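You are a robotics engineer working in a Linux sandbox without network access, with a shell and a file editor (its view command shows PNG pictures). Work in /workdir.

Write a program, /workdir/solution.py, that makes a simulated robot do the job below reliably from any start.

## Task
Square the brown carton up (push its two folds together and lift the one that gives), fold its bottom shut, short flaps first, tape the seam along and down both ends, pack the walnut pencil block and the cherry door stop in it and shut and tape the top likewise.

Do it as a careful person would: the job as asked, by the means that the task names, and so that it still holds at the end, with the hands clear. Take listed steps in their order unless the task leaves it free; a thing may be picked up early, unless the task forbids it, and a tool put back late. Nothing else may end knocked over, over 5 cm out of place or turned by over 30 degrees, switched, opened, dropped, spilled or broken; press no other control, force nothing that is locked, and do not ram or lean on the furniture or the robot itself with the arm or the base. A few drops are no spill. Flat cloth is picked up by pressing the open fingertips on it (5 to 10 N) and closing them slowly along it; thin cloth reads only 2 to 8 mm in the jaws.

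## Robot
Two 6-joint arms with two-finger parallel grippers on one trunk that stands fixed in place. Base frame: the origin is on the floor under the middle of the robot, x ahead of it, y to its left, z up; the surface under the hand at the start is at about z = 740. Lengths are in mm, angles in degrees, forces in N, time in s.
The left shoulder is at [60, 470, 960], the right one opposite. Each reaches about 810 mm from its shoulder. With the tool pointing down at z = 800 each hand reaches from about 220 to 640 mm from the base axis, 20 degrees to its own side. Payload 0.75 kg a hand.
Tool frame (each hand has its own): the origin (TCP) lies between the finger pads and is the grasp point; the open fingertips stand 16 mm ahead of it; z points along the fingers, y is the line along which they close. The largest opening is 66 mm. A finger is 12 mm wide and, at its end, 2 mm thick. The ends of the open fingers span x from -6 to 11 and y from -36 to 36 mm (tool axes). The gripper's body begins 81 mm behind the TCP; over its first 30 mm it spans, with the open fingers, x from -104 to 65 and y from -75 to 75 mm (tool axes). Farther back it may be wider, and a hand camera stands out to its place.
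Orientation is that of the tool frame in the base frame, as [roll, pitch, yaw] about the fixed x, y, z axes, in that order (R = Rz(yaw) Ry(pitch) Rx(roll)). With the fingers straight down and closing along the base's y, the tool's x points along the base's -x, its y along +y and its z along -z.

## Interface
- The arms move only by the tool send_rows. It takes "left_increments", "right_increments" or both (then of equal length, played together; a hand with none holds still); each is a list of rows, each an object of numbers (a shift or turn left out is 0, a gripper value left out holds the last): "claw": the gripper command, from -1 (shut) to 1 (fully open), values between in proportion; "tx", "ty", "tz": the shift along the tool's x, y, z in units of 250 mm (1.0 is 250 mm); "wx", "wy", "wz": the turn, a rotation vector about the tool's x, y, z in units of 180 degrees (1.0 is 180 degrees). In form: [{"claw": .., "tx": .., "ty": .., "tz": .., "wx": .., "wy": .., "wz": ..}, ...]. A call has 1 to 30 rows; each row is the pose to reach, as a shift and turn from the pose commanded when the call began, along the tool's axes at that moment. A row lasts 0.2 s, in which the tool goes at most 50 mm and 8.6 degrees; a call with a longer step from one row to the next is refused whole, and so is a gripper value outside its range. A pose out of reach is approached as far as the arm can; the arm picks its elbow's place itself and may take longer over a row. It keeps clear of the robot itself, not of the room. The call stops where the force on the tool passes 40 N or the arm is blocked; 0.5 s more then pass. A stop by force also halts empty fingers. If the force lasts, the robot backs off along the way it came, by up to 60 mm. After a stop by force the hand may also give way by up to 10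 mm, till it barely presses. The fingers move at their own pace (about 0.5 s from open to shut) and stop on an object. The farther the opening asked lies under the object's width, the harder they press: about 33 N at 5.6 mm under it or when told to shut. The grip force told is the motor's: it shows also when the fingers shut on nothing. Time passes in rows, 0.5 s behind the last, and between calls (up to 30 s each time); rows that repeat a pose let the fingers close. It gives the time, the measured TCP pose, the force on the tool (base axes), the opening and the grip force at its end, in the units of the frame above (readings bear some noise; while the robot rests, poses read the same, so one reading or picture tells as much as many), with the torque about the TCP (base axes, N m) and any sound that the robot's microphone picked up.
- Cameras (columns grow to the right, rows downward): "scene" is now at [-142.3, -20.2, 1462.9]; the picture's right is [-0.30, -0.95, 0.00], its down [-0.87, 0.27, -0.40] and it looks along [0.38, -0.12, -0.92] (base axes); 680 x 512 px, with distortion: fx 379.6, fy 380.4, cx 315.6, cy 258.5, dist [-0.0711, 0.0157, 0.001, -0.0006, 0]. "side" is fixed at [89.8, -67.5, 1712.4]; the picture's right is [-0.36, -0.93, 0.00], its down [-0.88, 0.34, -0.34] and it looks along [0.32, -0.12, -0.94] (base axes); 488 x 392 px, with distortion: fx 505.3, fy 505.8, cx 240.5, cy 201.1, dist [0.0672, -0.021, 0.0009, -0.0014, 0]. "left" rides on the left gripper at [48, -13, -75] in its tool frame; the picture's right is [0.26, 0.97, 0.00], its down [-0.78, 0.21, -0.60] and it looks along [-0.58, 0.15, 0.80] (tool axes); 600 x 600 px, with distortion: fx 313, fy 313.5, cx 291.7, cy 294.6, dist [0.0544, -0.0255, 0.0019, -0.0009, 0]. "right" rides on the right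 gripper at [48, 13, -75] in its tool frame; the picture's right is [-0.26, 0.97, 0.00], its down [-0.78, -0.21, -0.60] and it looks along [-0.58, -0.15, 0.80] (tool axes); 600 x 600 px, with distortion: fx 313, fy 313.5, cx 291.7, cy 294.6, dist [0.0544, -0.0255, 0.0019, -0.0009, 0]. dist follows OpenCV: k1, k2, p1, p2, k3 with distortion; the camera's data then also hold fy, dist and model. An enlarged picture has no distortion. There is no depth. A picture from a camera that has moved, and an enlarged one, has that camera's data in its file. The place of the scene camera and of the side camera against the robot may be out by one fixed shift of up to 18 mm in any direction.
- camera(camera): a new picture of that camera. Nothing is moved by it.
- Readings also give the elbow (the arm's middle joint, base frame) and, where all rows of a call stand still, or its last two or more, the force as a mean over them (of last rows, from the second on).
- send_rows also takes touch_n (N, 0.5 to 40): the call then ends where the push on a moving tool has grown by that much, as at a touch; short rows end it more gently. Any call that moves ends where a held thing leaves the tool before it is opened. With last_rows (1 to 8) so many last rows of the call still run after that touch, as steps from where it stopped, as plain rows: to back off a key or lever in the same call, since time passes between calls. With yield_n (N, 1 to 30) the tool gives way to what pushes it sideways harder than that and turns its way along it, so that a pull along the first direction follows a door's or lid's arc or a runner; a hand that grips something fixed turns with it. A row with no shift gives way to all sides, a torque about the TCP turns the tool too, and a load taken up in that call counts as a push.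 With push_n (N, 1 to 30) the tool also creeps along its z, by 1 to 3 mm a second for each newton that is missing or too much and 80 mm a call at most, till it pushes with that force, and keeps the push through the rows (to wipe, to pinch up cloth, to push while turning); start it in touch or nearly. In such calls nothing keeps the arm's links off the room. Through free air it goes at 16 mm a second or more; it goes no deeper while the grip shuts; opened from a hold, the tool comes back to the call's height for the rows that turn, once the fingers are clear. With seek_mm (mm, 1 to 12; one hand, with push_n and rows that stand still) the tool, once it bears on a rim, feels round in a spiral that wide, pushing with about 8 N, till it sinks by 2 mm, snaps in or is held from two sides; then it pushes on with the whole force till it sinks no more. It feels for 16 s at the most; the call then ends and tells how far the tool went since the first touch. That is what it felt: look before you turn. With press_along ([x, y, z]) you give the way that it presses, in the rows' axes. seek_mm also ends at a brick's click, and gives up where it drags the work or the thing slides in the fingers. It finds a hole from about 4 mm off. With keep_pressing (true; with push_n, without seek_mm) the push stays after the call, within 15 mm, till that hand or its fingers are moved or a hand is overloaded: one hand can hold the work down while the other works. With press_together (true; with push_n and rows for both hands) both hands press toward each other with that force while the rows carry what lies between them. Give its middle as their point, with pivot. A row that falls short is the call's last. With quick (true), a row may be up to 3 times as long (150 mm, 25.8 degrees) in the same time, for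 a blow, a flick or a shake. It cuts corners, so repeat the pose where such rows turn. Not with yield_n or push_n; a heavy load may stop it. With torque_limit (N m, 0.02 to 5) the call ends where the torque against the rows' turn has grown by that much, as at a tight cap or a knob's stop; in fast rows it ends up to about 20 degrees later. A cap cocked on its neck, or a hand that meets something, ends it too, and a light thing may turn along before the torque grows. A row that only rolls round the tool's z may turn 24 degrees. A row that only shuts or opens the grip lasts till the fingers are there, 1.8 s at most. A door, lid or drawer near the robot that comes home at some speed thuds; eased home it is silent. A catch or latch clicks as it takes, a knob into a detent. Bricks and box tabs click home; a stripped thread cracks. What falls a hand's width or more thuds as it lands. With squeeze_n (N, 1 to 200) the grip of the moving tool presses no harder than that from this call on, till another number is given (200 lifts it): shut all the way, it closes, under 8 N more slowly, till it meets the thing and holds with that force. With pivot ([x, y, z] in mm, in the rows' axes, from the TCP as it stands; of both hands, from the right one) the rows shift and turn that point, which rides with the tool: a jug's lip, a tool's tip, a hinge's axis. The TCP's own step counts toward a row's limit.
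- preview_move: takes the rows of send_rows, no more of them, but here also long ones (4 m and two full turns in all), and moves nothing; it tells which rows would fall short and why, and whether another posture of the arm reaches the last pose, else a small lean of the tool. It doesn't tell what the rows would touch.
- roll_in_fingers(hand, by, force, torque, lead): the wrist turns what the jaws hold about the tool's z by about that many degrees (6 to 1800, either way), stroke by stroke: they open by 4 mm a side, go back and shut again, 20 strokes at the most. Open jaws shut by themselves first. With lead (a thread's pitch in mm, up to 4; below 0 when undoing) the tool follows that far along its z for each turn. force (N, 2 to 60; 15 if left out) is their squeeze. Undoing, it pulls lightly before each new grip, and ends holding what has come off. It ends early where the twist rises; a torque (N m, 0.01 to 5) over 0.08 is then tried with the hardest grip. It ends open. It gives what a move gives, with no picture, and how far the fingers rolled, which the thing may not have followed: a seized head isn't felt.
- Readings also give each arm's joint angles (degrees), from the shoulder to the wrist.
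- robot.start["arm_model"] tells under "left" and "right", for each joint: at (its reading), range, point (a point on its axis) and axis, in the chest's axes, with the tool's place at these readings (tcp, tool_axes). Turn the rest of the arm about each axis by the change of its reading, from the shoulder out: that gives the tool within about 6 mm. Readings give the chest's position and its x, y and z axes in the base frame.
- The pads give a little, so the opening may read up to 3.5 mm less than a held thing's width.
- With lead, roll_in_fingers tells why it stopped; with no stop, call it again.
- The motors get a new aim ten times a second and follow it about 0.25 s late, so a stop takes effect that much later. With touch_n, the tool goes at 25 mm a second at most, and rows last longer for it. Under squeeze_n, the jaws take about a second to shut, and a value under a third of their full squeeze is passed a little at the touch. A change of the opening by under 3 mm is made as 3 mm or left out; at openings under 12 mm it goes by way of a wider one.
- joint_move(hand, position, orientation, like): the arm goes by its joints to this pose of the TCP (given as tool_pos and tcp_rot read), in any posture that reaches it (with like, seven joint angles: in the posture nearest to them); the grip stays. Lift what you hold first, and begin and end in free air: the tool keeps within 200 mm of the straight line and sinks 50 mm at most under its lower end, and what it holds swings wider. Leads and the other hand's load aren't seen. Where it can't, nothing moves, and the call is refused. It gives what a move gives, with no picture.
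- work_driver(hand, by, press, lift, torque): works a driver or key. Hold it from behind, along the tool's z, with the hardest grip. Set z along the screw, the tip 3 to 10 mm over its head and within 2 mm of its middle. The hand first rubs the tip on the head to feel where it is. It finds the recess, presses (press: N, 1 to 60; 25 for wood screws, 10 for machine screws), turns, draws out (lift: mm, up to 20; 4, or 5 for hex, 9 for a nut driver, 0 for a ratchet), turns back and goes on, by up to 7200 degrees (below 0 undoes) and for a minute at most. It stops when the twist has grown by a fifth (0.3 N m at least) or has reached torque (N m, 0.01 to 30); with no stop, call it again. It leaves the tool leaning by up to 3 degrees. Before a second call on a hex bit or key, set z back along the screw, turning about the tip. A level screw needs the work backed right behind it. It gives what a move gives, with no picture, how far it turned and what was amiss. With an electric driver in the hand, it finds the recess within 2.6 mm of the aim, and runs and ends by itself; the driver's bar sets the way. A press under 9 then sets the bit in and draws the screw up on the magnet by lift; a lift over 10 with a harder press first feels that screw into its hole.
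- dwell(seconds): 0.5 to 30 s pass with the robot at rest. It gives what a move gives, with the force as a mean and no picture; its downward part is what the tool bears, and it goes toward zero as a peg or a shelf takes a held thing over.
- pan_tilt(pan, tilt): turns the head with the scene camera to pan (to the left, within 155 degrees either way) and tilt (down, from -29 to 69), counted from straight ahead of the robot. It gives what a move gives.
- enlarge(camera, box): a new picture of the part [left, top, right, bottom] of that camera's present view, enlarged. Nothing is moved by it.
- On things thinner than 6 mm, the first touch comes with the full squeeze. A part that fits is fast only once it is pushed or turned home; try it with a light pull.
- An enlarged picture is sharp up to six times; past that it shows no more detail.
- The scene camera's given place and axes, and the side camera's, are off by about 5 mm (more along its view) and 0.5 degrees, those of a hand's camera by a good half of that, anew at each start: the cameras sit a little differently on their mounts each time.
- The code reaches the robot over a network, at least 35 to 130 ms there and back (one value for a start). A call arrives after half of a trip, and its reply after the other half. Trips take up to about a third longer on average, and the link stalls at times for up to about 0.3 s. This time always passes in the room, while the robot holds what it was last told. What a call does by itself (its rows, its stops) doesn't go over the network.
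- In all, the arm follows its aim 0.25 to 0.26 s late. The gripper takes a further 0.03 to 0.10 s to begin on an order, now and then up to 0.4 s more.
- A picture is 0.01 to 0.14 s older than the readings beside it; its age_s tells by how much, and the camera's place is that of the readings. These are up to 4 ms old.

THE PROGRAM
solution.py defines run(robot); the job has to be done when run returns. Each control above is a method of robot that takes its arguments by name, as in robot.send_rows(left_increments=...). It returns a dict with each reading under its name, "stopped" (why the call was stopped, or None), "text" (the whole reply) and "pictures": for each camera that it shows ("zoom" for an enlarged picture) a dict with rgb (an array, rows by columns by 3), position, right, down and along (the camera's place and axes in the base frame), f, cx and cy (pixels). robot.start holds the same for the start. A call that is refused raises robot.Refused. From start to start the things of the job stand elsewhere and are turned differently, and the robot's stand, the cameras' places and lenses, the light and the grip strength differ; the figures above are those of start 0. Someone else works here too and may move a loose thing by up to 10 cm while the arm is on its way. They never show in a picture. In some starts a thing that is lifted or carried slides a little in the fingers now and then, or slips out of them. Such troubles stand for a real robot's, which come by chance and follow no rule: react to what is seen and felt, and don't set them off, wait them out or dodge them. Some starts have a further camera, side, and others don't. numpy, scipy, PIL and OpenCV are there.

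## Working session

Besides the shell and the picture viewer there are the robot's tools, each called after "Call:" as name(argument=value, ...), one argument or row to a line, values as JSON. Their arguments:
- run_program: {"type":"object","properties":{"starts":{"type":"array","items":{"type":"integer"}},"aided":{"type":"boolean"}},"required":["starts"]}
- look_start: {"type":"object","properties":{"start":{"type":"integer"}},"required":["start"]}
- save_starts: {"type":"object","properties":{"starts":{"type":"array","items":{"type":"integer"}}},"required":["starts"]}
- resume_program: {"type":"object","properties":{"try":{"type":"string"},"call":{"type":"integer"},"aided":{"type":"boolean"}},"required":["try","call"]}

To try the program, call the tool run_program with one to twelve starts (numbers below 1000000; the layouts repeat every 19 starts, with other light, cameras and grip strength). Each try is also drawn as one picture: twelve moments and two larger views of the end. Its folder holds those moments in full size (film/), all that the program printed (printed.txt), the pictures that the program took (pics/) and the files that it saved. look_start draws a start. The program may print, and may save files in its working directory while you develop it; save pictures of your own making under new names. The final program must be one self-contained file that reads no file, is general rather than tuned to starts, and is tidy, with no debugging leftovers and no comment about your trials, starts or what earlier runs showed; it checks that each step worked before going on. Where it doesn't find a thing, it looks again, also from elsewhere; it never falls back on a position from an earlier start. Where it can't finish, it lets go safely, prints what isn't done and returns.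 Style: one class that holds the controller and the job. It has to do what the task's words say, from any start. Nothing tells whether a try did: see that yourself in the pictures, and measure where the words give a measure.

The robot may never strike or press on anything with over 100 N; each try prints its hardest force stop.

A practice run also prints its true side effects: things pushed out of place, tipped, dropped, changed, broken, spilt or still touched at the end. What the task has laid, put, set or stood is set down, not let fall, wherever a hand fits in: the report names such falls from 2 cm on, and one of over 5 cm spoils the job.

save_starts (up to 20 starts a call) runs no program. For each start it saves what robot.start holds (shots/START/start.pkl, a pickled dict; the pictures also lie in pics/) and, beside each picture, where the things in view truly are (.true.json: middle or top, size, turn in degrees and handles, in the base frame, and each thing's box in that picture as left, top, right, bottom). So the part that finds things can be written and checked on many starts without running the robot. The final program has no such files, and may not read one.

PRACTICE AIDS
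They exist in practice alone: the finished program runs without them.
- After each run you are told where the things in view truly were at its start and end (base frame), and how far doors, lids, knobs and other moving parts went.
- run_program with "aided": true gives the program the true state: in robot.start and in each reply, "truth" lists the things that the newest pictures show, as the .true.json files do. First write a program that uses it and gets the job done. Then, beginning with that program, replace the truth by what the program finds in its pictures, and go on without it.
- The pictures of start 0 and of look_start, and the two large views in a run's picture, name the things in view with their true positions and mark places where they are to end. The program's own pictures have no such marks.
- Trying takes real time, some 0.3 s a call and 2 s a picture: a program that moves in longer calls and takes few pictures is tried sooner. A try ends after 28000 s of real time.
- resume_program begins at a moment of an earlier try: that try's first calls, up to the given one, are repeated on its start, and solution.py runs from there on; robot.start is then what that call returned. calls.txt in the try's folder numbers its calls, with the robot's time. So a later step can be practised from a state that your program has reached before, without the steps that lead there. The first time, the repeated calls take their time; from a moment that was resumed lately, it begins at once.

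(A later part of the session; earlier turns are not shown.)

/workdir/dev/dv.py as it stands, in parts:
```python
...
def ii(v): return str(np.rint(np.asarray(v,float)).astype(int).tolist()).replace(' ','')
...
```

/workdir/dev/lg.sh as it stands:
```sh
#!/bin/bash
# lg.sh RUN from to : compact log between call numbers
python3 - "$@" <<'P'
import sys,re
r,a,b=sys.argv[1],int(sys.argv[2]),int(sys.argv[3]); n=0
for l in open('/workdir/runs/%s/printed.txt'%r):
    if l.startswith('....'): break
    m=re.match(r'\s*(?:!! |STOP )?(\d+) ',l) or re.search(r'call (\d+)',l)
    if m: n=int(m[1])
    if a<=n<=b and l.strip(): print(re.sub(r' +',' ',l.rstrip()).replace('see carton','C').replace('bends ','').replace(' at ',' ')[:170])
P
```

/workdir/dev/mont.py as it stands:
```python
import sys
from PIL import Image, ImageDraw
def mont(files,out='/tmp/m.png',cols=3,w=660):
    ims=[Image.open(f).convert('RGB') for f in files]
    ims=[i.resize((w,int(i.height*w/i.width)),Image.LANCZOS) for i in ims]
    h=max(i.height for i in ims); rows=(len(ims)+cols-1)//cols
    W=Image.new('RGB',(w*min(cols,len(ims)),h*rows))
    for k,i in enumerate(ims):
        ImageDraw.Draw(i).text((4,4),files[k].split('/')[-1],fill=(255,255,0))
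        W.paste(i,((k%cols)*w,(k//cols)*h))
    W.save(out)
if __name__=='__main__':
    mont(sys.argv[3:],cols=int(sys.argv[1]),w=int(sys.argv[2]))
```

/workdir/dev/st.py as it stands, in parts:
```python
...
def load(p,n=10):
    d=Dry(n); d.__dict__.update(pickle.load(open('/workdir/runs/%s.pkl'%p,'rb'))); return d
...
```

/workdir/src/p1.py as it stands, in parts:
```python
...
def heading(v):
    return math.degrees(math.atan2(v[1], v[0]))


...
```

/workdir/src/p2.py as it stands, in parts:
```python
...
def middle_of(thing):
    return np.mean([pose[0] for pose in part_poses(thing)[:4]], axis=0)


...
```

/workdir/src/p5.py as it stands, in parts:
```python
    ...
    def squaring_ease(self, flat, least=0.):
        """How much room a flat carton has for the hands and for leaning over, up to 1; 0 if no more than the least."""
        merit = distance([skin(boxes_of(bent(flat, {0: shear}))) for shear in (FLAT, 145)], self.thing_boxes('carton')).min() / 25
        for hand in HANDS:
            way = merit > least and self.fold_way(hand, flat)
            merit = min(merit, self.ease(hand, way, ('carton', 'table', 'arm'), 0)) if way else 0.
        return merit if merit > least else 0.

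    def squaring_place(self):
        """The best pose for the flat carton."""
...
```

```bash
cd /workdir; dev/lg.sh 114_start156 0 385 | head -120
```

```text
== 0_0 survey call 0 t 0 cpu 1
 6 search leaflet 0.94 [682,-241,873] yaw -91
 7 see leaflet 0.73 [682,-242,871] yaw -91
 8 search carton 0.89 [400,-325,748] yaw -88 [2,0,0,0,0,0,0,0,0] true [?,0,0,?,0,?,0,?,?] err [5,-7,1] [5,-7,2]
 9 C 0.76 [399,-326,746] yaw -88 [2,0,0,0,0,0,0,0,0] true [?,0,0,?,0,?,0,?,?] err [5,-8,0] [5,-8,1]
 10 search tape gun 0.64 [418,-587,766] yaw 0 err [3,-7,-3] 0 tilt 0/0
 11 see tape gun 0.64 [417,-588,768] yaw 0 err [2,-8,-1] 0 tilt 0/0
 12 search pencil block 0.88 [478,36,759] yaw 87 err [11,-9,0] 0 tilt 0/0
 13 see pencil block 0.95 [476,35,759] yaw 87 err [9,-10,0] 0 tilt 0/0
 14 search door stop 0.84 [315,150,757] yaw -165 err [11,-8,0] 0 tilt 0/0
 15 see door stop 0.90 [314,151,757] yaw -165 err [10,-7,0] 0 tilt 0/0
== 1_0 calibrate call 16 t 16 cpu 8
 17 C 0.76 [399,-326,746] yaw -88 [2,0,0,0,0,0,0,0,0] true [?,0,0,?,0,?,0,?,?] err [5,-8,0] [5,-8,1]
 30 C 0.76 [399,-326,746] yaw -88 [2,0,0,0,0,0,0,0,0] true [?,0,0,?,0,?,0,?,?] err [5,-8,0] [5,-8,1]
 43 C 0.76 [399,-326,746] yaw -88 [2,0,0,0,0,0,0,0,0] true [2,0,0,0,0,0,0,0,?] err [7,-8,0] [5,-8,1]
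 cal [-0.2 -0.2 -0.2 1.7 -1. 0.4 2.6 1.4 -3.6 -1.9 0.8 2. -0.3 -0.4 -0. ] [-0.1 -0. 0. -0.1 -0.7 0.5 -0.5 -3. 3.2 0.8 -0.8 -0. -0.1 0. 0. ] [-6.1 4.6 -2.3 -0.1 -0.1 0.2]
 [395,-322,747] yaw -88 [2,0,0,0,0,0,0,0,0] true [2,0,0,0,0,0,0,0,?] err [2,-3,1] [1,-4,1]
== 2_0 bring_near call 43 t 100 cpu 12
 44 see leaflet 0.70 [678,-236,871] yaw -91
 45 C 0.77 [395,-321,747] yaw -88 [2,0,0,0,0,0,0,0,0] true [?,0,0,?,0,?,0,?,?] err [1,-3,0] [1,-4,1]
 46 see tape gun 0.65 [414,-584,768] yaw 0 err [-1,-4,-1] 0 tilt 0/0
 47 see pencil block 0.94 [470,40,759] yaw 87 err [3,-5,0] 0 tilt 0/0
 48 see door stop 0.89 [309,155,757] yaw -165 err [5,-3,0] 0 tilt 0/0
 49 C 0.77 [395,-321,747] yaw -88 [3,0,0,0,0,0,0,0,0] true [?,0,0,?,0,?,0,?,?] err [1,-3,0] [1,-4,1]
 54 C 0.79 [395,-322,746] yaw -88 [3,0,0,0,0,0,0,0,0] true [2,0,0,0,0,0,0,0,?] err [2,-4,0] [1,-4,1]
 66 C 0.77 [392,-316,747] yaw -89 [3,0,0,0,0,0,0,0,0] true [2,0,0,0,0,0,0,0,?] err [2,-4,1] [0,-3,1]
 71 C 0.79 [392,-317,746] yaw -89 [3,0,0,0,0,0,0,0,0] true [2,0,0,0,0,0,0,0,?] err [3,-5,0] [1,-4,1]
 83 C 0.77 [389,-311,747] yaw -90 [3,0,0,0,0,0,0,0,0] true [2,0,0,0,0,0,0,0,?] err [3,-4,1] [0,-3,1]
 89 C 0.80 [390,-312,746] yaw -90 [3,0,0,0,0,0,0,0,0] true [2,0,0,0,0,0,0,0,?] err [3,-5,0] [0,-4,0]
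 102 C 0.77 [389,-306,747] yaw -90 [3,0,0,0,0,0,0,0,0] true [2,0,0,0,0,0,0,0,?] err [2,-3,1] [0,-3,1]
 107 C 0.81 [389,-307,746] yaw -90 [3,0,0,0,0,0,0,0,0] true [2,0,0,0,0,0,0,0,?] err [2,-4,0] [1,-4,1]
 119 C 0.78 [388,-303,747] yaw -90 [3,0,0,0,0,0,0,0,0] true [2,0,0,0,0,0,0,0,?] err [3,-3,1] [1,-3,1]
 126 C 0.81 [388,-304,746] yaw -90 [3,0,0,0,0,0,0,0,0] true [2,0,0,0,0,0,0,0,?] err [3,-5,0] [1,-4,1]
!! 138 2_0 the carton does not slide into place bring_near:1207 [2,0,0,0,0,0,0,0,?]
== 2_0 bring_near call 140 t 333 cpu 19
 141 see leaflet 0.70 [677,-236,871] yaw -91
 142 C 0.77 [387,-300,747] yaw -90 [3,1,0,0,0,0,1,0,0] true [?,?,0,?,0,?,0,?,?] err [1,-3,1] [0,-3,1]
 143 see tape gun 0.65 [414,-583,768] yaw 0 err [-1,-3,-1] 0 tilt 0/0
 144 see pencil block 0.95 [470,40,759] yaw 87 err [3,-5,0] 0 tilt 0/0
 145 see door stop 0.89 [309,155,757] yaw -165 err [5,-3,0] 0 tilt 0/0
 146 C 0.77 [387,-300,747] yaw -90 [3,1,0,0,0,0,1,0,0] true [?,?,0,?,0,?,0,?,?] err [1,-4,1] [1,-3,1]
 152 C 0.81 [387,-301,746] yaw -90 [3,1,0,0,0,0,1,1,0] true [2,0,0,0,0,0,0,0,?] err [3,-5,0] [1,-4,1]
 164 C 0.77 [386,-297,747] yaw -91 [3,1,0,0,0,0,1,0,0] true [2,0,0,0,0,0,0,0,?] err [2,-3,1] [1,-3,1]
 169 C 0.80 [386,-298,747] yaw -91 [3,1,0,0,0,0,1,1,0] true [2,0,0,0,0,0,0,0,?] err [3,-4,0] [1,-4,1]
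 181 C 0.77 [387,-294,747] yaw -90 [3,1,0,0,0,0,1,0,0] true [2,0,0,0,0,0,0,0,?] err [2,-3,1] [1,-4,1]
 188 C 0.81 [387,-295,747] yaw -90 [3,1,0,0,0,0,1,1,0] true [2,0,0,0,0,0,0,0,?] err [3,-4,0] [1,-5,1]
 200 C 0.78 [386,-293,747] yaw -90 [3,1,0,0,0,0,1,1,0] true [2,0,0,0,0,0,0,0,?] err [2,-4,1] [1,-3,1]
 206 C 0.80 [386,-294,747] yaw -90 [3,1,0,0,0,0,1,1,0] true [2,0,0,0,0,0,0,0,?] err [3,-5,0] [1,-4,1]
 218 C 0.78 [385,-292,747] yaw -90 [3,1,0,0,0,0,1,1,0] true [2,0,0,0,0,0,0,0,?] err [2,-3,1] [1,-3,1]
 225 C 0.81 [385,-292,747] yaw -90 [3,1,0,0,0,0,1,1,0] true [2,0,0,0,0,0,0,0,?] err [3,-4,0] [1,-4,1]
!! 237 2_0 the carton does not slide into place bring_near:1207 [2,0,0,0,0,0,0,0,?]
== 2_0 bring_near call 239 t 568 cpu 26
 240 see leaflet 0.70 [677,-236,871] yaw -91
 241 C 0.77 [384,-290,747] yaw -90 [3,1,0,-1,0,0,1,1,0] true [?,?,0,?,0,?,0,?,?] err [1,-3,1] [0,-3,1]
 242 see tape gun 0.66 [414,-583,768] yaw 0 err [-1,-3,-1] 0 tilt 0/0
 243 see pencil block 0.95 [470,40,759] yaw 87 err [3,-5,0] 0 tilt 0/0
 244 see door stop 0.89 [309,155,757] yaw -165 err [5,-3,0] 0 tilt 0/0
 245 C 0.78 [384,-290,747] yaw -90 [3,1,0,-1,0,0,1,1,0] true [?,?,0,?,0,?,0,?,?] err [1,-3,1] [0,-3,1]
 253 C 0.80 [385,-291,747] yaw -90 [3,1,0,0,0,0,1,1,0] true [2,0,0,0,0,0,0,0,?] err [3,-4,1] [0,-4,1]
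 266 C 0.77 [385,-289,747] yaw -89 [3,1,0,-1,0,0,1,1,0] true [2,0,0,0,0,0,0,0,?] err [3,-4,1] [1,-3,1]
 274 C 0.79 [385,-289,747] yaw -90 [3,1,0,0,0,0,1,1,0] true [2,0,0,0,0,0,0,0,?] err [3,-4,1] [0,-4,1]
 286 C 0.78 [384,-286,747] yaw -90 [3,1,0,-1,0,0,1,1,0] true [2,0,0,0,0,0,0,0,?] err [2,-3,1] [0,-3,1]
 294 C 0.80 [384,-287,747] yaw -90 [3,1,0,0,0,0,1,1,0] true [2,0,0,0,0,0,0,0,?] err [3,-4,1] [0,-3,1]
 306 C 0.77 [384,-286,747] yaw -90 [3,1,0,-1,0,0,1,1,0] true [2,0,0,0,0,0,0,0,?] err [3,-3,1] [1,-3,1]
 311 C 0.80 [384,-287,747] yaw -90 [3,1,0,0,0,0,1,1,0] true [2,0,0,0,0,0,0,0,?] err [3,-4,1] [1,-4,1]
 323 C 0.78 [384,-284,747] yaw -89 [3,1,0,-1,0,0,1,1,0] true [2,0,0,0,0,0,0,0,?] err [3,-3,1] [0,-3,1]
== 3_0 calibrate call 323 t 757 cpu 32
 324 C 0.77 [384,-284,747] yaw -89 [3,1,0,-1,0,0,1,1,0] true [?,?,0,?,0,?,0,?,?] err [1,-3,1] [0,-3,1]
 347 C 0.77 [384,-284,747] yaw -89 [3,1,0,-1,0,0,1,1,0] true [?,?,0,?,0,?,0,?,?] err [1,-3,1] [0,-3,1]
 371 C 0.77 [384,-284,747] yaw -89 [3,1,0,-1,0,0,1,1,0] true [?,0,0,?,0,?,0,?,?] err [1,-3,1] [0,-3,1]
 cal [-0.1 -0.2 -0.2 1.7 -1.1 0.7 2.6 0.5 -2.8 -3.2 0.7 1.6 -0.4 -0.3 -0. ] [-0.5 0.1 0.1 -0.2 -0.6 -0. -0.3 -1.6 3.1 0.4 -1.2 -0.7 -0.3 -0. 0. ] [-7. 3.4 -3.1 -0.2 -0.1 
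 [384,-286,747] yaw -89 [3,1,0,-1,0,0,1,1,0] true [?,0,0,?,0,?,0,?,?] err [2,-5,1] [1,-5,1]
== 4_0 pop_open call 371 t 888 cpu 39
 372 C 0.78 [383,-286,747] yaw -89 [3,1,0,-1,0,0,1,1,0] true [?,?,0,?,0,?,0,?,?] err [1,-5,1] [0,-5,1]
 373 see leaflet 0.69 [676,-237,871] yaw -91
 374 C 0.78 [383,-286,747] yaw -89 [3,1,0,-1,0,0,1,1,0] true [?,?,0,?,0,?,0,?,?] err [1,-5,1] [0,-5,1]
 375 see tape gun 0.64 [414,-585,768] yaw 0 err [-1,-5,-1] 0 tilt 0/0
 376 see pencil block 0.94 [469,39,759] yaw 88 err [2,-6,0] 0 tilt 0/0
 377 see door stop 0.88 [307,153,757] yaw -165 err [3,-5,0] 0 tilt 0/0
 378 C 0.78 [383,-286,747] yaw -89 [3,1,0,-1,0,0,1,1,0] true [?,?,0,?,0,?,0,?,?] err [1,-5,1] [0,-5,1]
!! 379 4_0 the folds are out of reach pop_open:1217 [?,?,0,?,0,?,0,?,?]
== 4_0 pop_open call 381 t 898 cpu 40
 382 C 0.77 [383,-286,747] yaw -89 [3,1,0,-1,0,0,1,1,0] true [?,?,0,?,0,?,0,?,?] err [1,-4,1] [0,-5,1]
 383 see leaflet 0.69 [676,-237,872] yaw -91
 384 C 0.77 [383,-286,747] yaw -89 [3,1,0,-1,0,0,1,1,0] true [?,?,0,?,0,?,0,?,?] err [1,-5,1] [0,-5,1]
 385 see tape gun 0.64 [414,-585,768] yaw 0 err [-1,-5,-1] 0 tilt 0/0
```

```bash
cd /workdir; cat src/p3.py
```

```text
# ---------------------------------------------------------------- the controller and the job

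PARKED = {'left': tip_at(np.array([330., 330., 1000.]), pointing(-40, 70)),
          'right': tip_at(np.array([330., -600., 1000.]), pointing(0, 85))}
CLEARANCE = 22.
# Where to search for each thing: the middle and usual yaw, how far from it, and the turns to try
SEARCH = {'leaflet': ((700, -150, -90), (200, 300), range(-36, 37, 6)),
          'carton': ((400, -180, -90), (240, 400), range(-72, 73, 6)),
          'tape gun': ((440, -400, 0), (260, 480), range(-80, 81, 8)),
          'pencil block': ((440, 20, 0), (200, 420), range(0, 180, 12)),
          'door stop': ((440, 20, 0), (200, 420), range(0, 360, 12))}
LEAST_MATCH = {'leaflet': .4, 'carton': .5, 'tape gun': .42, 'pencil block': .6, 'door stop': .55}
# Bearing, dip and roll of the hands for the calibration; they span the postures of the job
CALIBRATION_VIEWS = {'left': [(-70, 55, 0), (-80, 58, -85), (-105, 38, 0), (-70, 55, 70),
                              (-50, 75, 0), (-95, 30, -50), (-115, 55, 20), (-85, 42, 30)],
                     'right': [(0, 88, 0), (75, 55, 0), (90, 35, -80), (30, 50, 70),
                               (115, 55, 0), (50, 40, 0), (90, 70, -90), (65, 45, -90)]}
# Along each loose thing: where it balances; along each item: the ends by which it is lowered into the carton
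BALANCE = {'pencil block': 0., 'door stop': -30., 'tape gun': 20.}
ITEMS = {'pencil block': (-39., 39.), 'door stop': (-44.,)}
TAIL = 58.  # how far the tape goes down an end wall, as on the leaflet
ATTEMPTS = 6


class CartonPacker:
    """Moves the two arms, keeps track of the things, and does the job step by step."""

    def __init__(self, robot):
        self.robot, self.reading, self.sounds = robot, robot.start, ''
        self.errors, self.errors_cov = np.zeros(len(ERROR_SIZES)), np.diag(ERROR_SIZES ** 2)
        self.calibrated, self.things, self.overview, self.taken_at = set(), {}, None, {}
        self.table_edge, self.gun_home, self.gun_out = None, None, False
        self.squared, self.lifted, self.packed = False, set(), set()
        self.taped = {}  # by short flap: whether the tape that was laid toward that end was seen to hold
        self.opening = {hand: float(robot.start[hand + '_gripper_width']) for hand in HANDS}
        self.held = dict.fromkeys(HANDS)  # a thing's name and its pose in tool axes
        self.sent, self.goal, self.lean, self.trim, self.push = {}, {}, {}, {}, {}
        self.start_afresh()

    # ------------------------------------------------------------ readings

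    def call(self, control, **arguments):
        reply = getattr(self.robot, control)(**arguments)
        if 'left_tool_pos' in reply:
            self.reading = reply
        self.sounds += ' '.join(line for line in reply.get('text', '').splitlines() if line.startswith('heard'))
        for hand in HANDS:
            if self.held[hand]:
                name, pose = self.held[hand]
                self.things[name] = dict(self.things[name], pose=compose(self.pose(hand), pose))
        return reply

    def joints(self, hand):
        return np.delete(np.array(self.reading[hand + '_joint angles'], float), 2)

    def width(self, hand):
        return self.reading[hand + '_gripper_width']

    def read_pose(self, hand):
        R = Rotation.from_euler('xyz', self.reading[hand + '_tcp_rot'], degrees=True).as_matrix()
        return np.array(self.reading[hand + '_tool_pos'], float), R

    def arm(self, hand, joints, errors=None):
        """Where the tool and the joints truly are at these joint readings."""
        error = (self.errors if errors is None else errors)[ERRORS_OF[hand]]
        pose, points, axes = forward(hand, joints + error[:6])
        return shifted(pose, error[6:9]), points + error[6:9], axes

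    def pose(self, hand):
        return self.arm(hand, self.joints(hand))[0]

    def joints_for(self, hand, pose):
        """The joint readings at which the tool truly has this pose; None if it is too far."""
        error = self.errors[ERRORS_OF[hand]]
        joints = inverse(hand, shifted(pose, -error[6:9]))
        return None if joints is None else joints - error[:6]

    def start_afresh(self):
        """Take the present poses as the commanded ones, as the robot does at the start and after a stop."""
        for hand in HANDS:
            self.sent[hand], self.goal[hand] = self.read_pose(hand), self.joints(hand)
            self.lean[hand], self.trim[hand], self.push[hand] = np.zeros(6), np.zeros(6), np.zeros(3)

    def aim(self, hand):
        return self.arm(hand, self.goal[hand])[0]

    def holds(self, hand):
        return self.held[hand] and self.held[hand][0]

    def tip(self, hand, pose):
        """What a hand touches things with at this pose: its fingertips, or the tape gun's roller."""
        offset = compose(self.held[hand][1], (ROLLER, np.eye(3)))[0] if self.holds(hand) == 'tape gun' else 16 * UP
        return pose[0] + pose[1] @ offset

    def overshoot(self, hand):
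        return self.tip(hand, self.pose(hand)) - self.tip(hand, self.aim(hand))

    # ------------------------------------------------------------ moving

    def commands(self, hand, track, push):
        """The poses to command so that the soft, rubbing joints follow a track while the tool's push goes over
        to the given one."""
        poses, before = [], self.push[hand]
        for k, joints in enumerate(track):
            self.lean[hand] = np.clip(self.lean[hand] + (joints - self.goal[hand]) / .15, -1, 1)
            self.goal[hand], self.push[hand] = joints, before + (push - before) * (k + 1) / len(track)
            pose, points, axes = self.arm(hand, joints)
            falling, rising = JOINT_LAG.copy()
            falling[1] *= ((points[2] + 1.5 * points[3] - 2.5 * points[0]) @ np.cross(axes[1], UP)) / 1000
            lag = falling + (rising - falling) * (self.lean[hand] + 1) / 2
            torques = np.cross(axes, self.tip(hand, pose) - points) @ self.push[hand] / 1000
            order = joints - lag + self.trim[hand] + np.degrees(torques / JOINT_STIFFNESS)
            poses.append(forward(hand, np.clip(order, JOINT_RANGE[0] - [0, 0, 6, 0, 0, 0], JOINT_RANGE[1]))[0])
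        return poses

    def follow(self, tracks, push=None, opening=None):
        """Play joint tracks of one or both hands. push and opening are given by hand; both last beyond the call."""
        count, push = max(map(len, tracks.values())), dict(self.push, **push or {})
        self.opening.update(opening or {})
        self.play({hand: self.commands(hand, track + track[-1:] * (count - len(track)), push[hand]) for hand, track in tracks.items()})

    def play(self, orders):
        """Command lists of poses, by hand, in rows that are short enough."""
        rows = [{hand: self.sent[hand] for hand in orders}]
        for poses in zip(*orders.values()):
            legs = {hand: (rows[-1][hand], pose) for hand, pose in zip(orders, poses)}
            parts = max(self.steps(*leg, 45, 8) for leg in legs.values())
            rows += [{hand: between(*leg, (k + 1) / parts) for hand, leg in legs.items()} for k in range(parts)]
        del rows[0]
        while rows:
            reply = self.call('send_rows', **{hand + '_increments': self.increments(hand, [row[hand] for row in rows[:30]])
                                              for hand in orders})
            stopped = reply['stopped']
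            short = re.search(r'(\w+) hand out of reach.*?row (\d+).*?short by ([\d.]+) mm', reply['text'])
            freed = re.search(r'row (\d+) \((\w+) hand\): the held thing left', stopped or '')
            if freed and self.opening[freed[2]]:  # open fingers were only wedged apart
                rest = {hand: [row.get(hand, self.sent[hand]) for row in rows[int(freed[1]) - 1:]] for hand in HANDS}
                self.sent = {hand: self.read_pose(hand) for hand in HANDS}
                return self.play(rest)
            played = int(short[2]) if short else min(30, len(rows))
            self.sent.update(rows[played - 1])
            del rows[:played]
            if short:  # the call has ended at that row, with the command where the arm got to
                asked = self.sent[short[1]]
                self.sent[short[1]] = shifted(asked, float(short[3]) * unit(self.read_pose(short[1])[0] - asked[0]))
            if stopped:
                self.start_afresh()
            for hand in HANDS:
                if self.held[hand] and (self.width(hand) < 12 or freed and freed[2] == hand):
                    name, self.held[hand] = self.holds(hand), None
                    position, R = self.things[name]['pose']
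                    self.things[name] = lying(name, *position[:2], heading(R[:, 1]) - 90)
                    raise RuntimeError('the %s has slipped out of the hand' % name)
            if stopped or short and float(short[3]) > 20:
                raise RuntimeError('a move was stopped: ' + (stopped or short[0]))

    def increments(self, hand, poses):
        rows, claw = [], 2 * self.opening[hand] / FULL_OPENING - 1
        for pose in poses:
            shift, R = compose(invert(self.sent[hand]), pose)
            values = np.r_[shift / 250, turn_of(R) / 180, np.clip(claw, -1, 1)].tolist()
            rows.append(dict(zip(('tx', 'ty', 'tz', 'wx', 'wy', 'wz', 'claw'), values)))
        return rows

    @staticmethod
    def steps(a, b, length, angle):
        return max(1, math.ceil(norm(b[0] - a[0]) / length), math.ceil(norm(turn_of(a[1].T @ b[1])) / angle))

    def tracks(self, ways, step):
        """Joint tracks along straight lines through each hand's poses, in step with each other; None if a hand
        can't follow its way."""
        tracks = {hand: [] for hand in ways}
        for k in range(max(map(len, ways.values())) - 1):
            legs = {hand: way[k:k + 2] for hand, way in ways.items() if k + 1 < len(way)}
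            count = max(self.steps(*leg, step, min(6, step / 2)) for leg in legs.values())
            for hand, leg in legs.items():
                tracks[hand] += [self.joints_for(hand, between(*leg, (j + 1) / count)) for j in range(count)]
        for track in tracks.values():
            if min(map(leeway, track)) < -1.5 or np.abs(np.diff(track, axis=0)).max(initial=0) > 60:
                return None
        return tracks

    def move(self, step=12, push=None, opening=None, **ways):
        """Move hands in straight lines to a pose, or through a list of poses; step is the way of a row."""
        ways = {hand: [self.aim(hand)] + (way if isinstance(way, list) else [way]) for hand, way in ways.items()}
        tracks = self.tracks(ways, step)
        if not tracks:
            raise RuntimeError('a move is out of reach')
        self.follow(tracks, push, opening)

    def nudge(self, step=12, push=None, **offsets):
        self.move(step, push, **{hand: shifted(self.aim(hand), offset) for hand, offset in offsets.items()})

    def bear(self, **pushes):
        """Change the force with which hands press, where they are."""
        self.follow({hand: [self.goal[hand]] * 3 for hand in pushes}, push=pushes)

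    def grip(self, **openings):
        self.follow({hand: [self.goal[hand]] * 3 for hand in openings}, opening=openings)

    def press(self, firmly=True, **pushes):
        """Press on what the hands are at, and move their aims to where it truly is; tells by how much, by hand."""
        self.bear(**pushes)
        moved = dict.fromkeys(pushes, np.zeros(3))
        for _ in range(4):
            offsets = {hand: unit(push) * (unit(push) @ self.overshoot(hand)) for hand, push in pushes.items()}
            if max(map(norm, offsets.values())) < 2:
                return moved
            self.nudge(4, **offsets)
            moved = {hand: moved[hand] + offsets[hand] for hand in pushes}
        if firmly and max(map(norm, offsets.values())) > 4:
            raise RuntimeError('a hand found nothing to press on')
        return moved

    def relax(self, step=12, opening=None, **ways):
        """Stop pressing, and then move away."""
        self.follow({hand: [self.goal[hand]] * 2 for hand in ways}, push=dict.fromkeys(ways, np.zeros(3)), opening=opening)
        self.move(step, **ways)

    def grasp(self, hand, least, most):
        self.grip(**{hand: 0.})
        if not least < self.width(hand) < most:
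            raise RuntimeError('the %s hand missed its hold' % hand)

    def settle(self, *hands):
        """In free air: take out what the joints still fall short of their goal."""
        for _ in range(3):
            off = [hand for hand in hands if self.steps(self.pose(hand), self.aim(hand), 1.5, .7) > 1]
            if not off:
                return
            for hand in off:
                short = self.goal[hand] - self.joints(hand)
                lean = np.where(np.abs(short) > .12, np.sign(short), self.lean[hand])
                self.trim[hand] = np.clip(self.trim[hand] + short * np.where(lean == self.lean[hand], 1, .3), -4, 4)
                self.lean[hand] = lean
            self.follow({hand: [self.goal[hand]] for hand in off})

    # ------------------------------------------------------------ keeping clear

    def arm_boxes(self, hand):
        pose, points, axes = self.arm(hand, self.joints(hand))
        return placed(pose, hand_boxes(hand, self.width(hand))) + limb_boxes(points, axes)

    def thing_boxes(self, *spared):
        """The room that the things take. Spare things by name, and the carton's bodies by number."""
        return [box for name, thing in self.things.items() if name not in spared
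                for k, box in enumerate(boxes_of(thing)) if name != 'carton' or k not in spared]

    def obstacles(self, hand, spared=()):
        """What a hand must keep clear of. Until the things are found, that is all the room they might take."""
        spared += (self.holds(hand),)
        boxes = [BASE_PLATE] + ARM_FEET + self.thing_boxes(*spared)
        boxes += [] if 'table' in spared else [TABLE_TOP]
        boxes += [] if 'arm' in spared else self.arm_boxes(HANDS[hand == 'left'])
        if 'leaflet' not in self.things:
            boxes += [block((150, 900), (-900, 900), (TABLE, 840)), block((660, 900), (-550, 250), (TABLE, 1010))]
        return boxes

    def clearances(self, hand, track, boxes, opening=None):
        """How near the hand, what it holds and the forearm come to the boxes at each point of a track."""
        points = hand_skin(hand, round(self.opening[hand] if opening is None else opening))
        if self.held[hand]:
            name, pose = self.held[hand]
            points = np.vstack([points, skin(boxes_of(dict(self.things[name], pose=pose)))])
        arms = [self.arm(hand, joints) for joints in track]
        forearms = [np.linspace(arm[1][2], arm[1][3], 12) for arm in arms]
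        return np.minimum(distance([points @ R.T + p for (p, R), _, _ in arms], boxes), distance(forearms, boxes, 100.) - 36)

    def ease(self, hand, way, spared=(), opening=None):
        """How well a hand can play a list of poses: 1 with room to spare in joints and space, 0 or less if not at all."""
        tracks = self.tracks({hand: way[:1] + way}, 35)
        if not tracks:
            return -1.
        track = np.array(tracks[hand])
        room = self.clearances(hand, track, self.obstacles(hand, spared), opening).min()
        return min(1., min(map(leeway, track)) / 10, (track[:, 4].min() - 6) / 14, (room - 2) / 16)

    def choose(self, hand, ways, spared=(), opening=None):
        """The first of the ways that a hand plays with ease, else the easiest; None if it can play none."""
        best, chosen = 0., None
        for way in ways:
            ease = self.ease(hand, way, spared, opening)
            if ease > best + .05 * bool(chosen):
                best, chosen = ease, way
            if best > .94:
                break
        return chosen

    def detours(self, hand, start, end):
        """Lists of joint readings to go by: none at first, then ever bolder ones, back from and above both ends."""
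        yield []
        rng = np.random.default_rng(0)
        for boldness in np.linspace(.3, 1.5, 400):
            vias = []
            for joints in (start, end):
                pose = self.arm(hand, joints)[0]
                offset = rng.uniform(0, 180) * UP - rng.uniform(0, 120) * pose[1][:, 2] + rng.normal(0, 50, 3) * LEVEL
                via = self.joints_for(hand, shifted(pose, boldness * offset))
                if leeway(via) > 0 and rng.random() < .8:
                    vias.append(via)
            yield vias

    def free_track(self, hand, stops, boxes, opening, step):
        """The joint track through these readings if it keeps clear, else None. Near its ends less room will do."""
        track = stops[:1]
        for a, b in zip(stops, stops[1:]):
            track += list(np.linspace(a, b, 3 + int(norm((b - a) * [10, 10, 8, 6, 6, 5]) / step))[1:])
        gone = np.r_[0, np.cumsum(norm(np.diff([self.arm(hand, joints)[0][0] for joints in track], axis=0)))]
        room = self.clearances(hand, track, boxes, opening)
        needed = np.minimum(max(room[0], 0) + .15 * gone, max(room[-1], 0) + .15 * (gone[-1] - gone)) - 3
        return track if (room >= np.minimum(needed, CLEARANCE))[1:-1].all() else None

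    def travel(self, hand, pose, opening=None, exact=True):
        """Go to a pose through free air, around whatever is in the way."""
        start, end = self.goal[hand], self.joints_for(hand, pose)
        if leeway(end) < 0:
            raise RuntimeError('the %s hand cannot reach' % hand)
        boxes, opening = self.obstacles(hand), self.opening[hand] if opening is None else opening
        for vias in self.detours(hand, start, end):
            track = self.free_track(hand, [start] + vias + [end], boxes, opening, 28)
            if track and self.free_track(hand, [start] + vias + [end], boxes, opening, 7):
                break
        else:
            raise RuntimeError('the %s hand finds no free way' % hand)
        self.trim[hand], self.push[hand] = np.zeros(6), np.zeros(3)
        closing = [start] * 2 * (opening < self.opening[hand] - 10)
        self.follow({hand: closing + track[1:-1] + [(track[-2] + 2 * end) / 3, end]}, opening={hand: opening})
        if exact:
            self.settle(hand)

    def park(self, *hands):
        for hand in hands or HANDS:
            if norm(self.aim(hand)[0] - PARKED[hand][0]) > 40:
                self.travel(hand, PARKED[hand], exact=False)
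```

```bash
cd /workdir; cat dev/st.py; ls runs/114_start156 | head -50; dev/lg.sh 114_start153 40 230 | grep -v "see \(tape\|pencil\|door\|leaf\)"| head -70; echo; dev/lg.sh 114_start158 40 240 | grep -v "see \(tape\|pencil\|door\|leaf\)"| head -70
```

```text
exec(open('/workdir/dev/dr.py').read().split("CART=0; LIM=5")[0]); CART=0; LIM=5
def load(p,n=10):
    d=Dry(n); d.__dict__.update(pickle.load(open('/workdir/runs/%s.pkl'%p,'rb'))); return d
def why(d,hand,way,spared=(),opening=None):
    Q=[d.joints_for(hand,p) for p in way]
    if any(q is None for q in Q): return 'far'
    t=d.tracks({hand:way[:1]+way},35)
    if not t: return 'no track leeway %d jump %d'%(min(map(leeway,Q)),np.abs(np.diff(Q,axis=0)).max())
    t=np.array(t[hand]); m=np.minimum(t-JOINT_RANGE[0],JOINT_RANGE[1]-t).min(0)
    return 'lee %s room %d'%(ii(m),d.clearances(hand,t,d.obstacles(hand,spared),opening).min())
calls.txt
fail0138.jpg
fail0237.jpg
fail0379.jpg
fail0389.jpg
fail0399.jpg
fail0409.jpg
fail0419.jpg
fail0429.jpg
film
film.png
pics
printed.txt
s_0_0.pkl
s_1_0.pkl
s_2_0.pkl
s_2_0b.pkl
s_2_0c.pkl
s_3_0.pkl
s_4_0.pkl
s_4_0b.pkl
s_4_0c.pkl
s_4_0d.pkl
s_4_0e.pkl
s_4_0f.pkl
s_fail138.pkl
s_fail237.pkl
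s_fail379.pkl
s_fail389.pkl
s_fail399.pkl
s_fail409.pkl
s_fail419.pkl
s_fail429.pkl
solution.py
v0007s.jpg
v0009s.jpg
v0011s.jpg
v0013s.jpg
v0015s.jpg
v0017s.jpg
v0030s.jpg
v0043s.jpg
v0044s.jpg
v0045s.jpg
v0046s.jpg
v0047s.jpg
v0048s.jpg
v0049s.jpg
v0054s.jpg
v0066s.jpg
 41 C 0.83 [422,-423,747] yaw -53 [2,0,1,0,0,1,0,-1,0] true [2,0,0,0,?,0,0,0,?] err [1,9,1] [0,8,0]
 cal [-0. -0.1 0.1 -0.4 -0.6 1.5 -1.2 1.4 0.1 2.1 -1.5 -0.7 0.2 -0.2 -0. ] [-0.6 -0.2 -0.5 2.5 0.5 1. -0.1 -0.2 1.4 1.9 1.5 -2. 0.1 0.1 0. ] [ 3.8 -2.8 -3.3 -0.3 0.1 0.1]
 [425,-429,747] yaw -53 [2,0,1,0,0,0,0,-1,0] true [2,0,0,0,?,0,0,0,?] err [4,2,1] [3,2,0]
== 2_0 bring_near call 41 t 89 cpu 12
 43 C 0.85 [424,-428,747] yaw -53 [2,0,1,0,0,0,0,-1,0] true [2,0,0,0,?,0,0,0,?] err [4,3,1] [2,3,0]
 47 C 0.84 [424,-428,747] yaw -53 [2,0,1,0,0,0,0,-1,0] true [2,0,0,0,?,0,0,0,?] err [4,3,1] [2,3,0]
 49 C 0.84 [424,-428,747] yaw -53 [2,0,1,-1,0,0,0,-1,0] true [2,0,0,0,?,0,0,0,?] err [4,3,0] [2,3,0]
 59 C 0.15 FAIL [371,-285,746] yaw -69 [2,0,1,0,0,0,0,-1,0] true [2,0,0,0,?,0,0,0,?] err [-4,17,0] [-45,6,0]
 60 search carton 0.87 [394,-294,749] yaw -82 [3,0,1,-1,0,0,0,-1,0] true [?,?,0,?,?,?,0,?,?] err [2,4,3]
 61 C 0.76 [395,-295,747] yaw -82 [3,0,1,-1,0,0,-1,-1,0] true [?,?,0,?,?,?,0,?,?] err [3,3,1]
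 68 C 0.79 [395,-295,746] yaw -82 [3,0,1,0,0,0,-1,-1,0] true [2,0,0,0,?,0,0,0,?] err [3,3,0] [2,2,0]
 81 C 0.75 [393,-292,747] yaw -82 [3,0,1,0,0,0,0,-1,0] true [2,0,0,0,?,0,0,0,?] err [2,3,1] [1,3,1]
== 3_0 calibrate call 81 t 178 cpu 26
 82 C 0.77 [393,-292,747] yaw -82 [3,0,1,-1,0,1,0,-1,0] true [?,?,0,?,?,?,0,?,?] err [2,3,2]
 104 C 0.77 [393,-292,747] yaw -82 [3,0,1,-1,0,1,0,0,0] true [?,?,0,?,?,?,0,?,?] err [2,4,2]
 128 C 0.78 [393,-292,747] yaw -82 [3,0,1,-1,0,1,0,0,0] true [2,0,0,0,0,?,0,?,?] err [1,3,1] [2,4,2]
 cal [-0.2 -0.1 -0. -0.3 -0.4 1.5 -2.2 0.8 -0.6 2.4 -1.6 -1.1 0.2 -0.3 -0. ] [-0.6 -0.5 -0.3 2.5 0.6 1.1 0.8 0.1 -0.3 2. 1.2 -3. 0. 0.1 0. ] [ 4.2 -1.8 -3.6 -0.3 0.1 -0.1
 [393,-293,747] yaw -82 [3,0,1,-1,0,1,0,-1,0] true [2,0,0,0,0,?,0,?,?] err [2,2,1] [2,3,1]
== 4_0 pop_open call 128 t 310 cpu 34
 129 C 0.77 [393,-292,747] yaw -82 [3,0,1,-1,0,1,0,0,0] true [?,?,0,?,0,?,0,?,?] err [2,4,2] [2,4,1]
 136 C 0.80 [393,-292,747] yaw -82 [3,0,1,-1,0,1,0,0,0] true [2,0,0,0,0,0,0,0,?] err [1,3,1] [2,3,1]
 150 C 0.82 [396,-297,761] yaw -81 [14,0,1,-1,0,1,0,0,0] true [14,0,0,0,0,0,0,0,?] err [3,2,-2] [3,3,-1]
== 4_1 square call 161 t 371 cpu 35
 162 C 0.82 [398,-299,774] yaw -81 [24,0,1,-1,0,1,0,0,0] true [24,0,0,0,0,0,0,0,?] err [2,3,0] [3,3,0]
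 165 C 0.82 [398,-299,774] yaw -81 [24,0,0,-1,0,1,0,0,0] true [24,0,0,0,0,0,0,0,?] err [2,3,0] [3,3,0]
STOP 179 stopped in row 1 (right hand): the held thing left the tool; the commanded pose is now the measured one
 181 C 0.83 [387,-226,818] yaw -80 [95,0,1,-1,0,1,0,0,0] true [96,0,0,0,0,1,0,0,0] err [3,3,-3] [2,4,-1]
 184 C 0.83 [386,-225,817] yaw -80 [97,0,1,-1,0,1,0,0,0] true [97,0,0,0,0,1,0,0,0] err [3,3,-1] [2,4,0]
!! 185 4_1 a move is out of reach square:1322 lean_over:1306 unbrace:1267 [97,0,0,0,0,1,0,0,0]
STOP 187 stopped in row 3 (right hand): the held thing left the tool; the commanded pose is now the measured one
== 4_0 pop_open call 194 t 440 cpu 37
 195 C 0.29 FAIL [393,-257,811] yaw -78 [66,0,1,0,0,1,0,0,0] true [44,0,0,0,0,1,0,?,0] err [-1,25,14] [-2,25,16]
 196 search carton 0.92 [397,-277,798] yaw -78 [44,0,1,-1,0,1,0,0,0] true [?,0,0,?,0,?,0,?,0] err [2,4,1] [2,5,2]
 197 C 0.89 [398,-278,796] yaw -78 [44,0,1,-1,0,1,0,0,0] true [?,0,0,?,0,?,0,?,0] err [3,3,-2] [2,4,-1]
== 4_1 square call 197 t 440 cpu 48
 198 C 0.89 [398,-278,795] yaw -78 [44,0,1,-1,0,1,-1,0,0] true [?,0,0,?,0,?,0,?,?] err [3,3,-2] [3,4,-1]
 206 C 0.89 [398,-278,795] yaw -78 [44,0,1,-1,0,1,-1,0,0] true [44,0,0,0,0,1,0,0,?] err [3,3,-1] [3,4,-1]
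STOP 217 stopped in row 10 (right hand): the held thing left the tool; the commanded pose is now the measured one
 220 C 0.80 [386,-219,817] yaw -78 [95,0,1,0,0,1,0,0,0] true [95,0,0,0,0,1,0,0,0] err [1,3,-2] [2,4,-2]
!! 222 4_1 a move is out of reach square:1322 lean_over:1306 unbrace:1264 [95,0,0,0,0,1,0,0,0]
== 4_0 pop_open call 230 t 524 cpu 49

 43 C 0.73 [393,-357,747] yaw -82 [3,0,1,0,0,0,-1,-1,0] true [2,0,0,0,0,0,0,0,?] err [0,-6,1] [-1,-6,1]
 cal [-0.6 -0. -0.2 1.2 0.5 0. 0.9 -2.2 -2.5 1.2 -0.4 1.3 0.1 -0.2 0. ] [-0.4 -0.4 -0. -0.2 -0.1 1.8 -1.6 0.7 -2.4 1. -1.7 -1.3 -0.1 -0.4 0.1] [ 1.9 4.3 -4.5 -0.2 -0.1 0.
 [395,-353,747] yaw -82 [2,0,1,0,0,0,-1,-1,0] true [2,0,0,0,0,0,0,0,?] err [1,-3,1] [1,-2,1]
== 2_0 bring_near call 43 t 97 cpu 12
 45 C 0.74 [395,-353,747] yaw -82 [2,0,1,0,0,0,-1,-1,0] true [2,0,0,0,0,?,0,?,?] err [1,-2,1] [1,-2,1]
 49 C 0.74 [394,-352,747] yaw -82 [3,0,1,0,0,0,-1,-1,0] true [2,0,0,0,0,?,0,?,?] err [1,-2,1] [1,-2,1]
 51 C 0.74 [394,-353,747] yaw -82 [3,0,1,0,0,0,-1,-1,0] true [2,0,0,0,0,0,0,0,?] err [1,-2,1] [0,-2,1]
 60 C 0.75 [370,-309,747] yaw -82 [3,0,1,0,0,0,-1,-1,0] true [2,0,0,0,0,0,0,0,?] err [1,-2,1] [0,-1,1]
 66 C 0.81 [370,-309,747] yaw -82 [3,0,1,0,0,0,-1,-1,0] true [2,0,0,0,0,0,0,0,?] err [1,-2,1] [0,-2,1]
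 78 C 0.74 [369,-309,747] yaw -82 [3,0,1,0,0,0,-1,-1,0] true [2,0,0,0,0,0,0,0,?] err [1,-2,1] [0,-1,1]
== 3_0 calibrate call 78 t 169 cpu 16
 79 C 0.76 [369,-308,748] yaw -82 [3,0,1,0,0,0,-1,-1,0] true [?,?,0,?,0,?,0,?,?] err [0,-1,2] [0,-1,2]
 102 C 0.74 [368,-307,748] yaw -82 [3,0,1,0,0,0,-1,-1,0] true [?,?,0,?,0,?,0,?,?] err [0,1,3] [-1,1,3]
 127 C 0.75 [368,-307,748] yaw -82 [3,0,1,0,0,0,-1,-1,0] true [2,0,0,0,0,0,0,?,?] err [0,0,2] [0,0,2]
 cal [-0.6 -0. -0.2 1.2 0.4 0.1 0.9 -2.5 -2.3 0.7 0.8 1.4 0.2 -0.1 -0. ] [-0.6 -0.2 -0.2 -0.3 -0.1 1.6 -1.4 1.4 -0.8 2. -1.5 -0.6 -0.2 -0.5 0. ] [ 1.5 3.4 -7.2 -0.3 -0.2 
 [370,-310,748] yaw -82 [3,0,1,0,0,0,-1,-1,0] true [2,0,0,0,0,0,0,?,?] err [1,-3,1] [1,-3,2]
== 4_0 pop_open call 127 t 301 cpu 23
 128 C 0.77 [369,-309,748] yaw -82 [3,0,1,0,0,0,-1,-1,0] true [?,?,0,?,0,?,0,?,?] err [0,-2,2] [0,-2,2]
 134 C 0.78 [369,-310,747] yaw -82 [3,0,1,0,0,0,-1,-1,0] true [2,0,0,0,0,0,0,0,?] err [1,-2,1] [0,-2,2]
 147 C 0.79 [375,-308,761] yaw -85 [14,0,1,0,0,0,-1,-1,0] true [14,0,0,0,0,0,0,0,?] err [3,-4,-2] [2,-4,0]
== 4_1 square call 158 t 356 cpu 24
 159 C 0.76 [370,-316,773] yaw -82 [23,0,1,0,0,0,-1,-1,0] true [23,0,0,0,0,0,0,0,?] err [2,-2,1] [1,-3,1]
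 166 C 0.82 [370,-317,773] yaw -82 [23,0,1,0,0,0,-1,-1,0] true [23,0,0,0,0,0,0,0,?] err [2,-3,1] [1,-3,0]
STOP 179 stopped in row 10 (right hand): the held thing left the tool; the commanded pose is now the measured one
 182 C 0.88 [362,-244,819] yaw -84 [93,0,1,0,0,0,-1,-1,0] true [94,0,0,0,0,1,0,0,0] err [4,-2,-3] [0,-2,0]
!! 184 4_1 a move is out of reach square:1322 lean_over:1306 unbrace:1264 [94,0,0,0,0,1,0,0,0]
== 4_0 pop_open call 192 t 430 cpu 26
 193 C 0.26 FAIL [365,-283,814] yaw -83 [70,0,1,0,0,0,-1,-1,0] true [40,0,0,0,0,1,0,?,0] err [-1,29,21] [-3,28,22]
 194 search carton 0.89 [368,-312,796] yaw -83 [40,0,1,0,0,0,-1,-1,0] true [40,0,0,0,0,?,0,?,0] err [1,0,4] [0,0,3]
 195 C 0.84 [369,-313,793] yaw -83 [39,0,1,0,0,0,-1,-1,0] true [40,0,0,0,0,?,0,?,?] err [2,-2,1] [1,-2,0]
== 4_1 square call 195 t 430 cpu 38
 196 C 0.85 [369,-313,793] yaw -83 [39,-1,1,0,0,1,-2,-1,0] true [40,0,0,0,0,?,0,?,?] err [2,-2,1] [1,-2,0]
 204 C 0.85 [369,-314,793] yaw -83 [39,-1,0,0,0,1,-2,-1,0] true [40,0,0,0,0,1,0,0,?] err [2,-2,1] [1,-2,0]
STOP 216 stopped in row 10 (right hand): the held thing left the tool; the commanded pose is now the measured one
 219 C 0.88 [356,-247,819] yaw -85 [95,-1,1,0,-1,1,-1,-1,0] true [96,0,0,0,0,1,0,0,0] err [3,-3,-3] [0,-2,0]
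 222 C 0.88 [356,-247,819] yaw -85 [95,0,1,0,-1,1,-1,-1,0] true [95,0,0,0,0,1,0,0,0] err [2,-2,0] [-1,-2,1]
 231 C 0.86 [358,-258,819] yaw -85 [89,0,1,0,-1,1,-1,-1,0] true [89,0,0,0,0,1,0,0,0] err [1,-3,0] [0,-2,0]
== 5_0 stand_up call 233 t 521 cpu 40
 234 C 0.87 [357,-258,819] yaw -86 [89,0,1,0,-1,1,-1,-1,0] true [?,0,0,?,0,1,0,?,0] err [0,-2,1] [-1,-2,1]
!! 235 5_0 the right hand finds no free way stand_up:1352 travel:915 [?,0,0,?,0,?,0,?,0]
== 5_0 stand_up call 237 t 545 cpu 61
 238 C 0.87 [358,-258,819] yaw -86 [89,0,1,0,-1,1,-1,-1,0] true [?,0,0,?,0,?,0,?,0] err [0,-2,1] [-1,-2,1]
!! 239 5_0 the right hand finds no free way stand_up:1352 travel:915 [?,0,0,?,0,?,0,?,0]
```

```bash
cd /workdir; cat > /tmp/a.py <<'E'
exec(open('/workdir/dev/st.py').read())
for r in ('114_start156','114_start153','114_start158'):
    d=load(r+'/s_2_0')
    g=d.squaring_place(); c=d.things['carton']
    print(r,'goal origin',ii(g[0]),'middle',ii(middle_of(dict(c,pose=g))),'now',ii(c['pose'][0]),ii(middle_of(c)),'ease',d.squaring_ease(dict(c,pose=g)),d.squaring_ease(c), d.table_edge)
    for n,t in d.things.items(): print('   ',n,ii(t['pose'][0]),int(heading(t['pose'][1][:,0])))
E
python3 /tmp/a.py; sed -n 50,66p runs/114_start156/calls.txt | cut -c1-260; python3 dev/mont.py 2 700 runs/114_start156/v0054s.jpg runs/114_start156/v0066s.jpg runs/114_start158/v0060s.jpg runs/114_start158/fail0235.jpg
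```

```text
114_start156 goal origin [370,-205,743] middle [370,-280,747] now [393,-247,744] [395,-322,747] ease 0.6463908696282303 0.0 205.0
    leaflet [682,-242,871] -91
    carton [393,-247,744] -88
    tape gun [417,-588,768] 0
    pencil block [476,35,759] 87
    door stop [314,151,757] -165
114_start153 goal origin [395,-205,743] middle [395,-280,746] now [380,-369,745] [425,-429,747] ease 0.9156845260281463 0.0 245.0
    leaflet [748,-290,871] -88
    carton [380,-369,745] -53
    tape gun [497,-642,768] -12
    pencil block [550,83,759] 132
    door stop [349,60,757] 125
114_start158 goal origin [370,-235,743] middle [370,-310,747] now [385,-278,744] [395,-353,747] ease 1.0 0.0 245.0
    leaflet [745,-266,873] -92
    carton [385,-278,744] -82
    tape gun [436,-629,768] 5
    pencil block [558,-14,759] 30
    door stop [391,121,757] 86
50 111.6 s send_rows
51 115.2 s send_rows
52 122.1 s send_rows
53 122.9 s send_rows
54 123.0 s enlarge
55 124.8 s send_rows
56 126.0 s send_rows
57 127.1 s send_rows
58 129.3 s send_rows
59 130.4 s send_rows
60 131.2 s send_rows
61 132.2 s send_rows
62 133.8 s send_rows
63 140.5 s send_rows
64 142.8 s send_rows
65 149.2 s send_rows
66 149.3 s enlarge
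```

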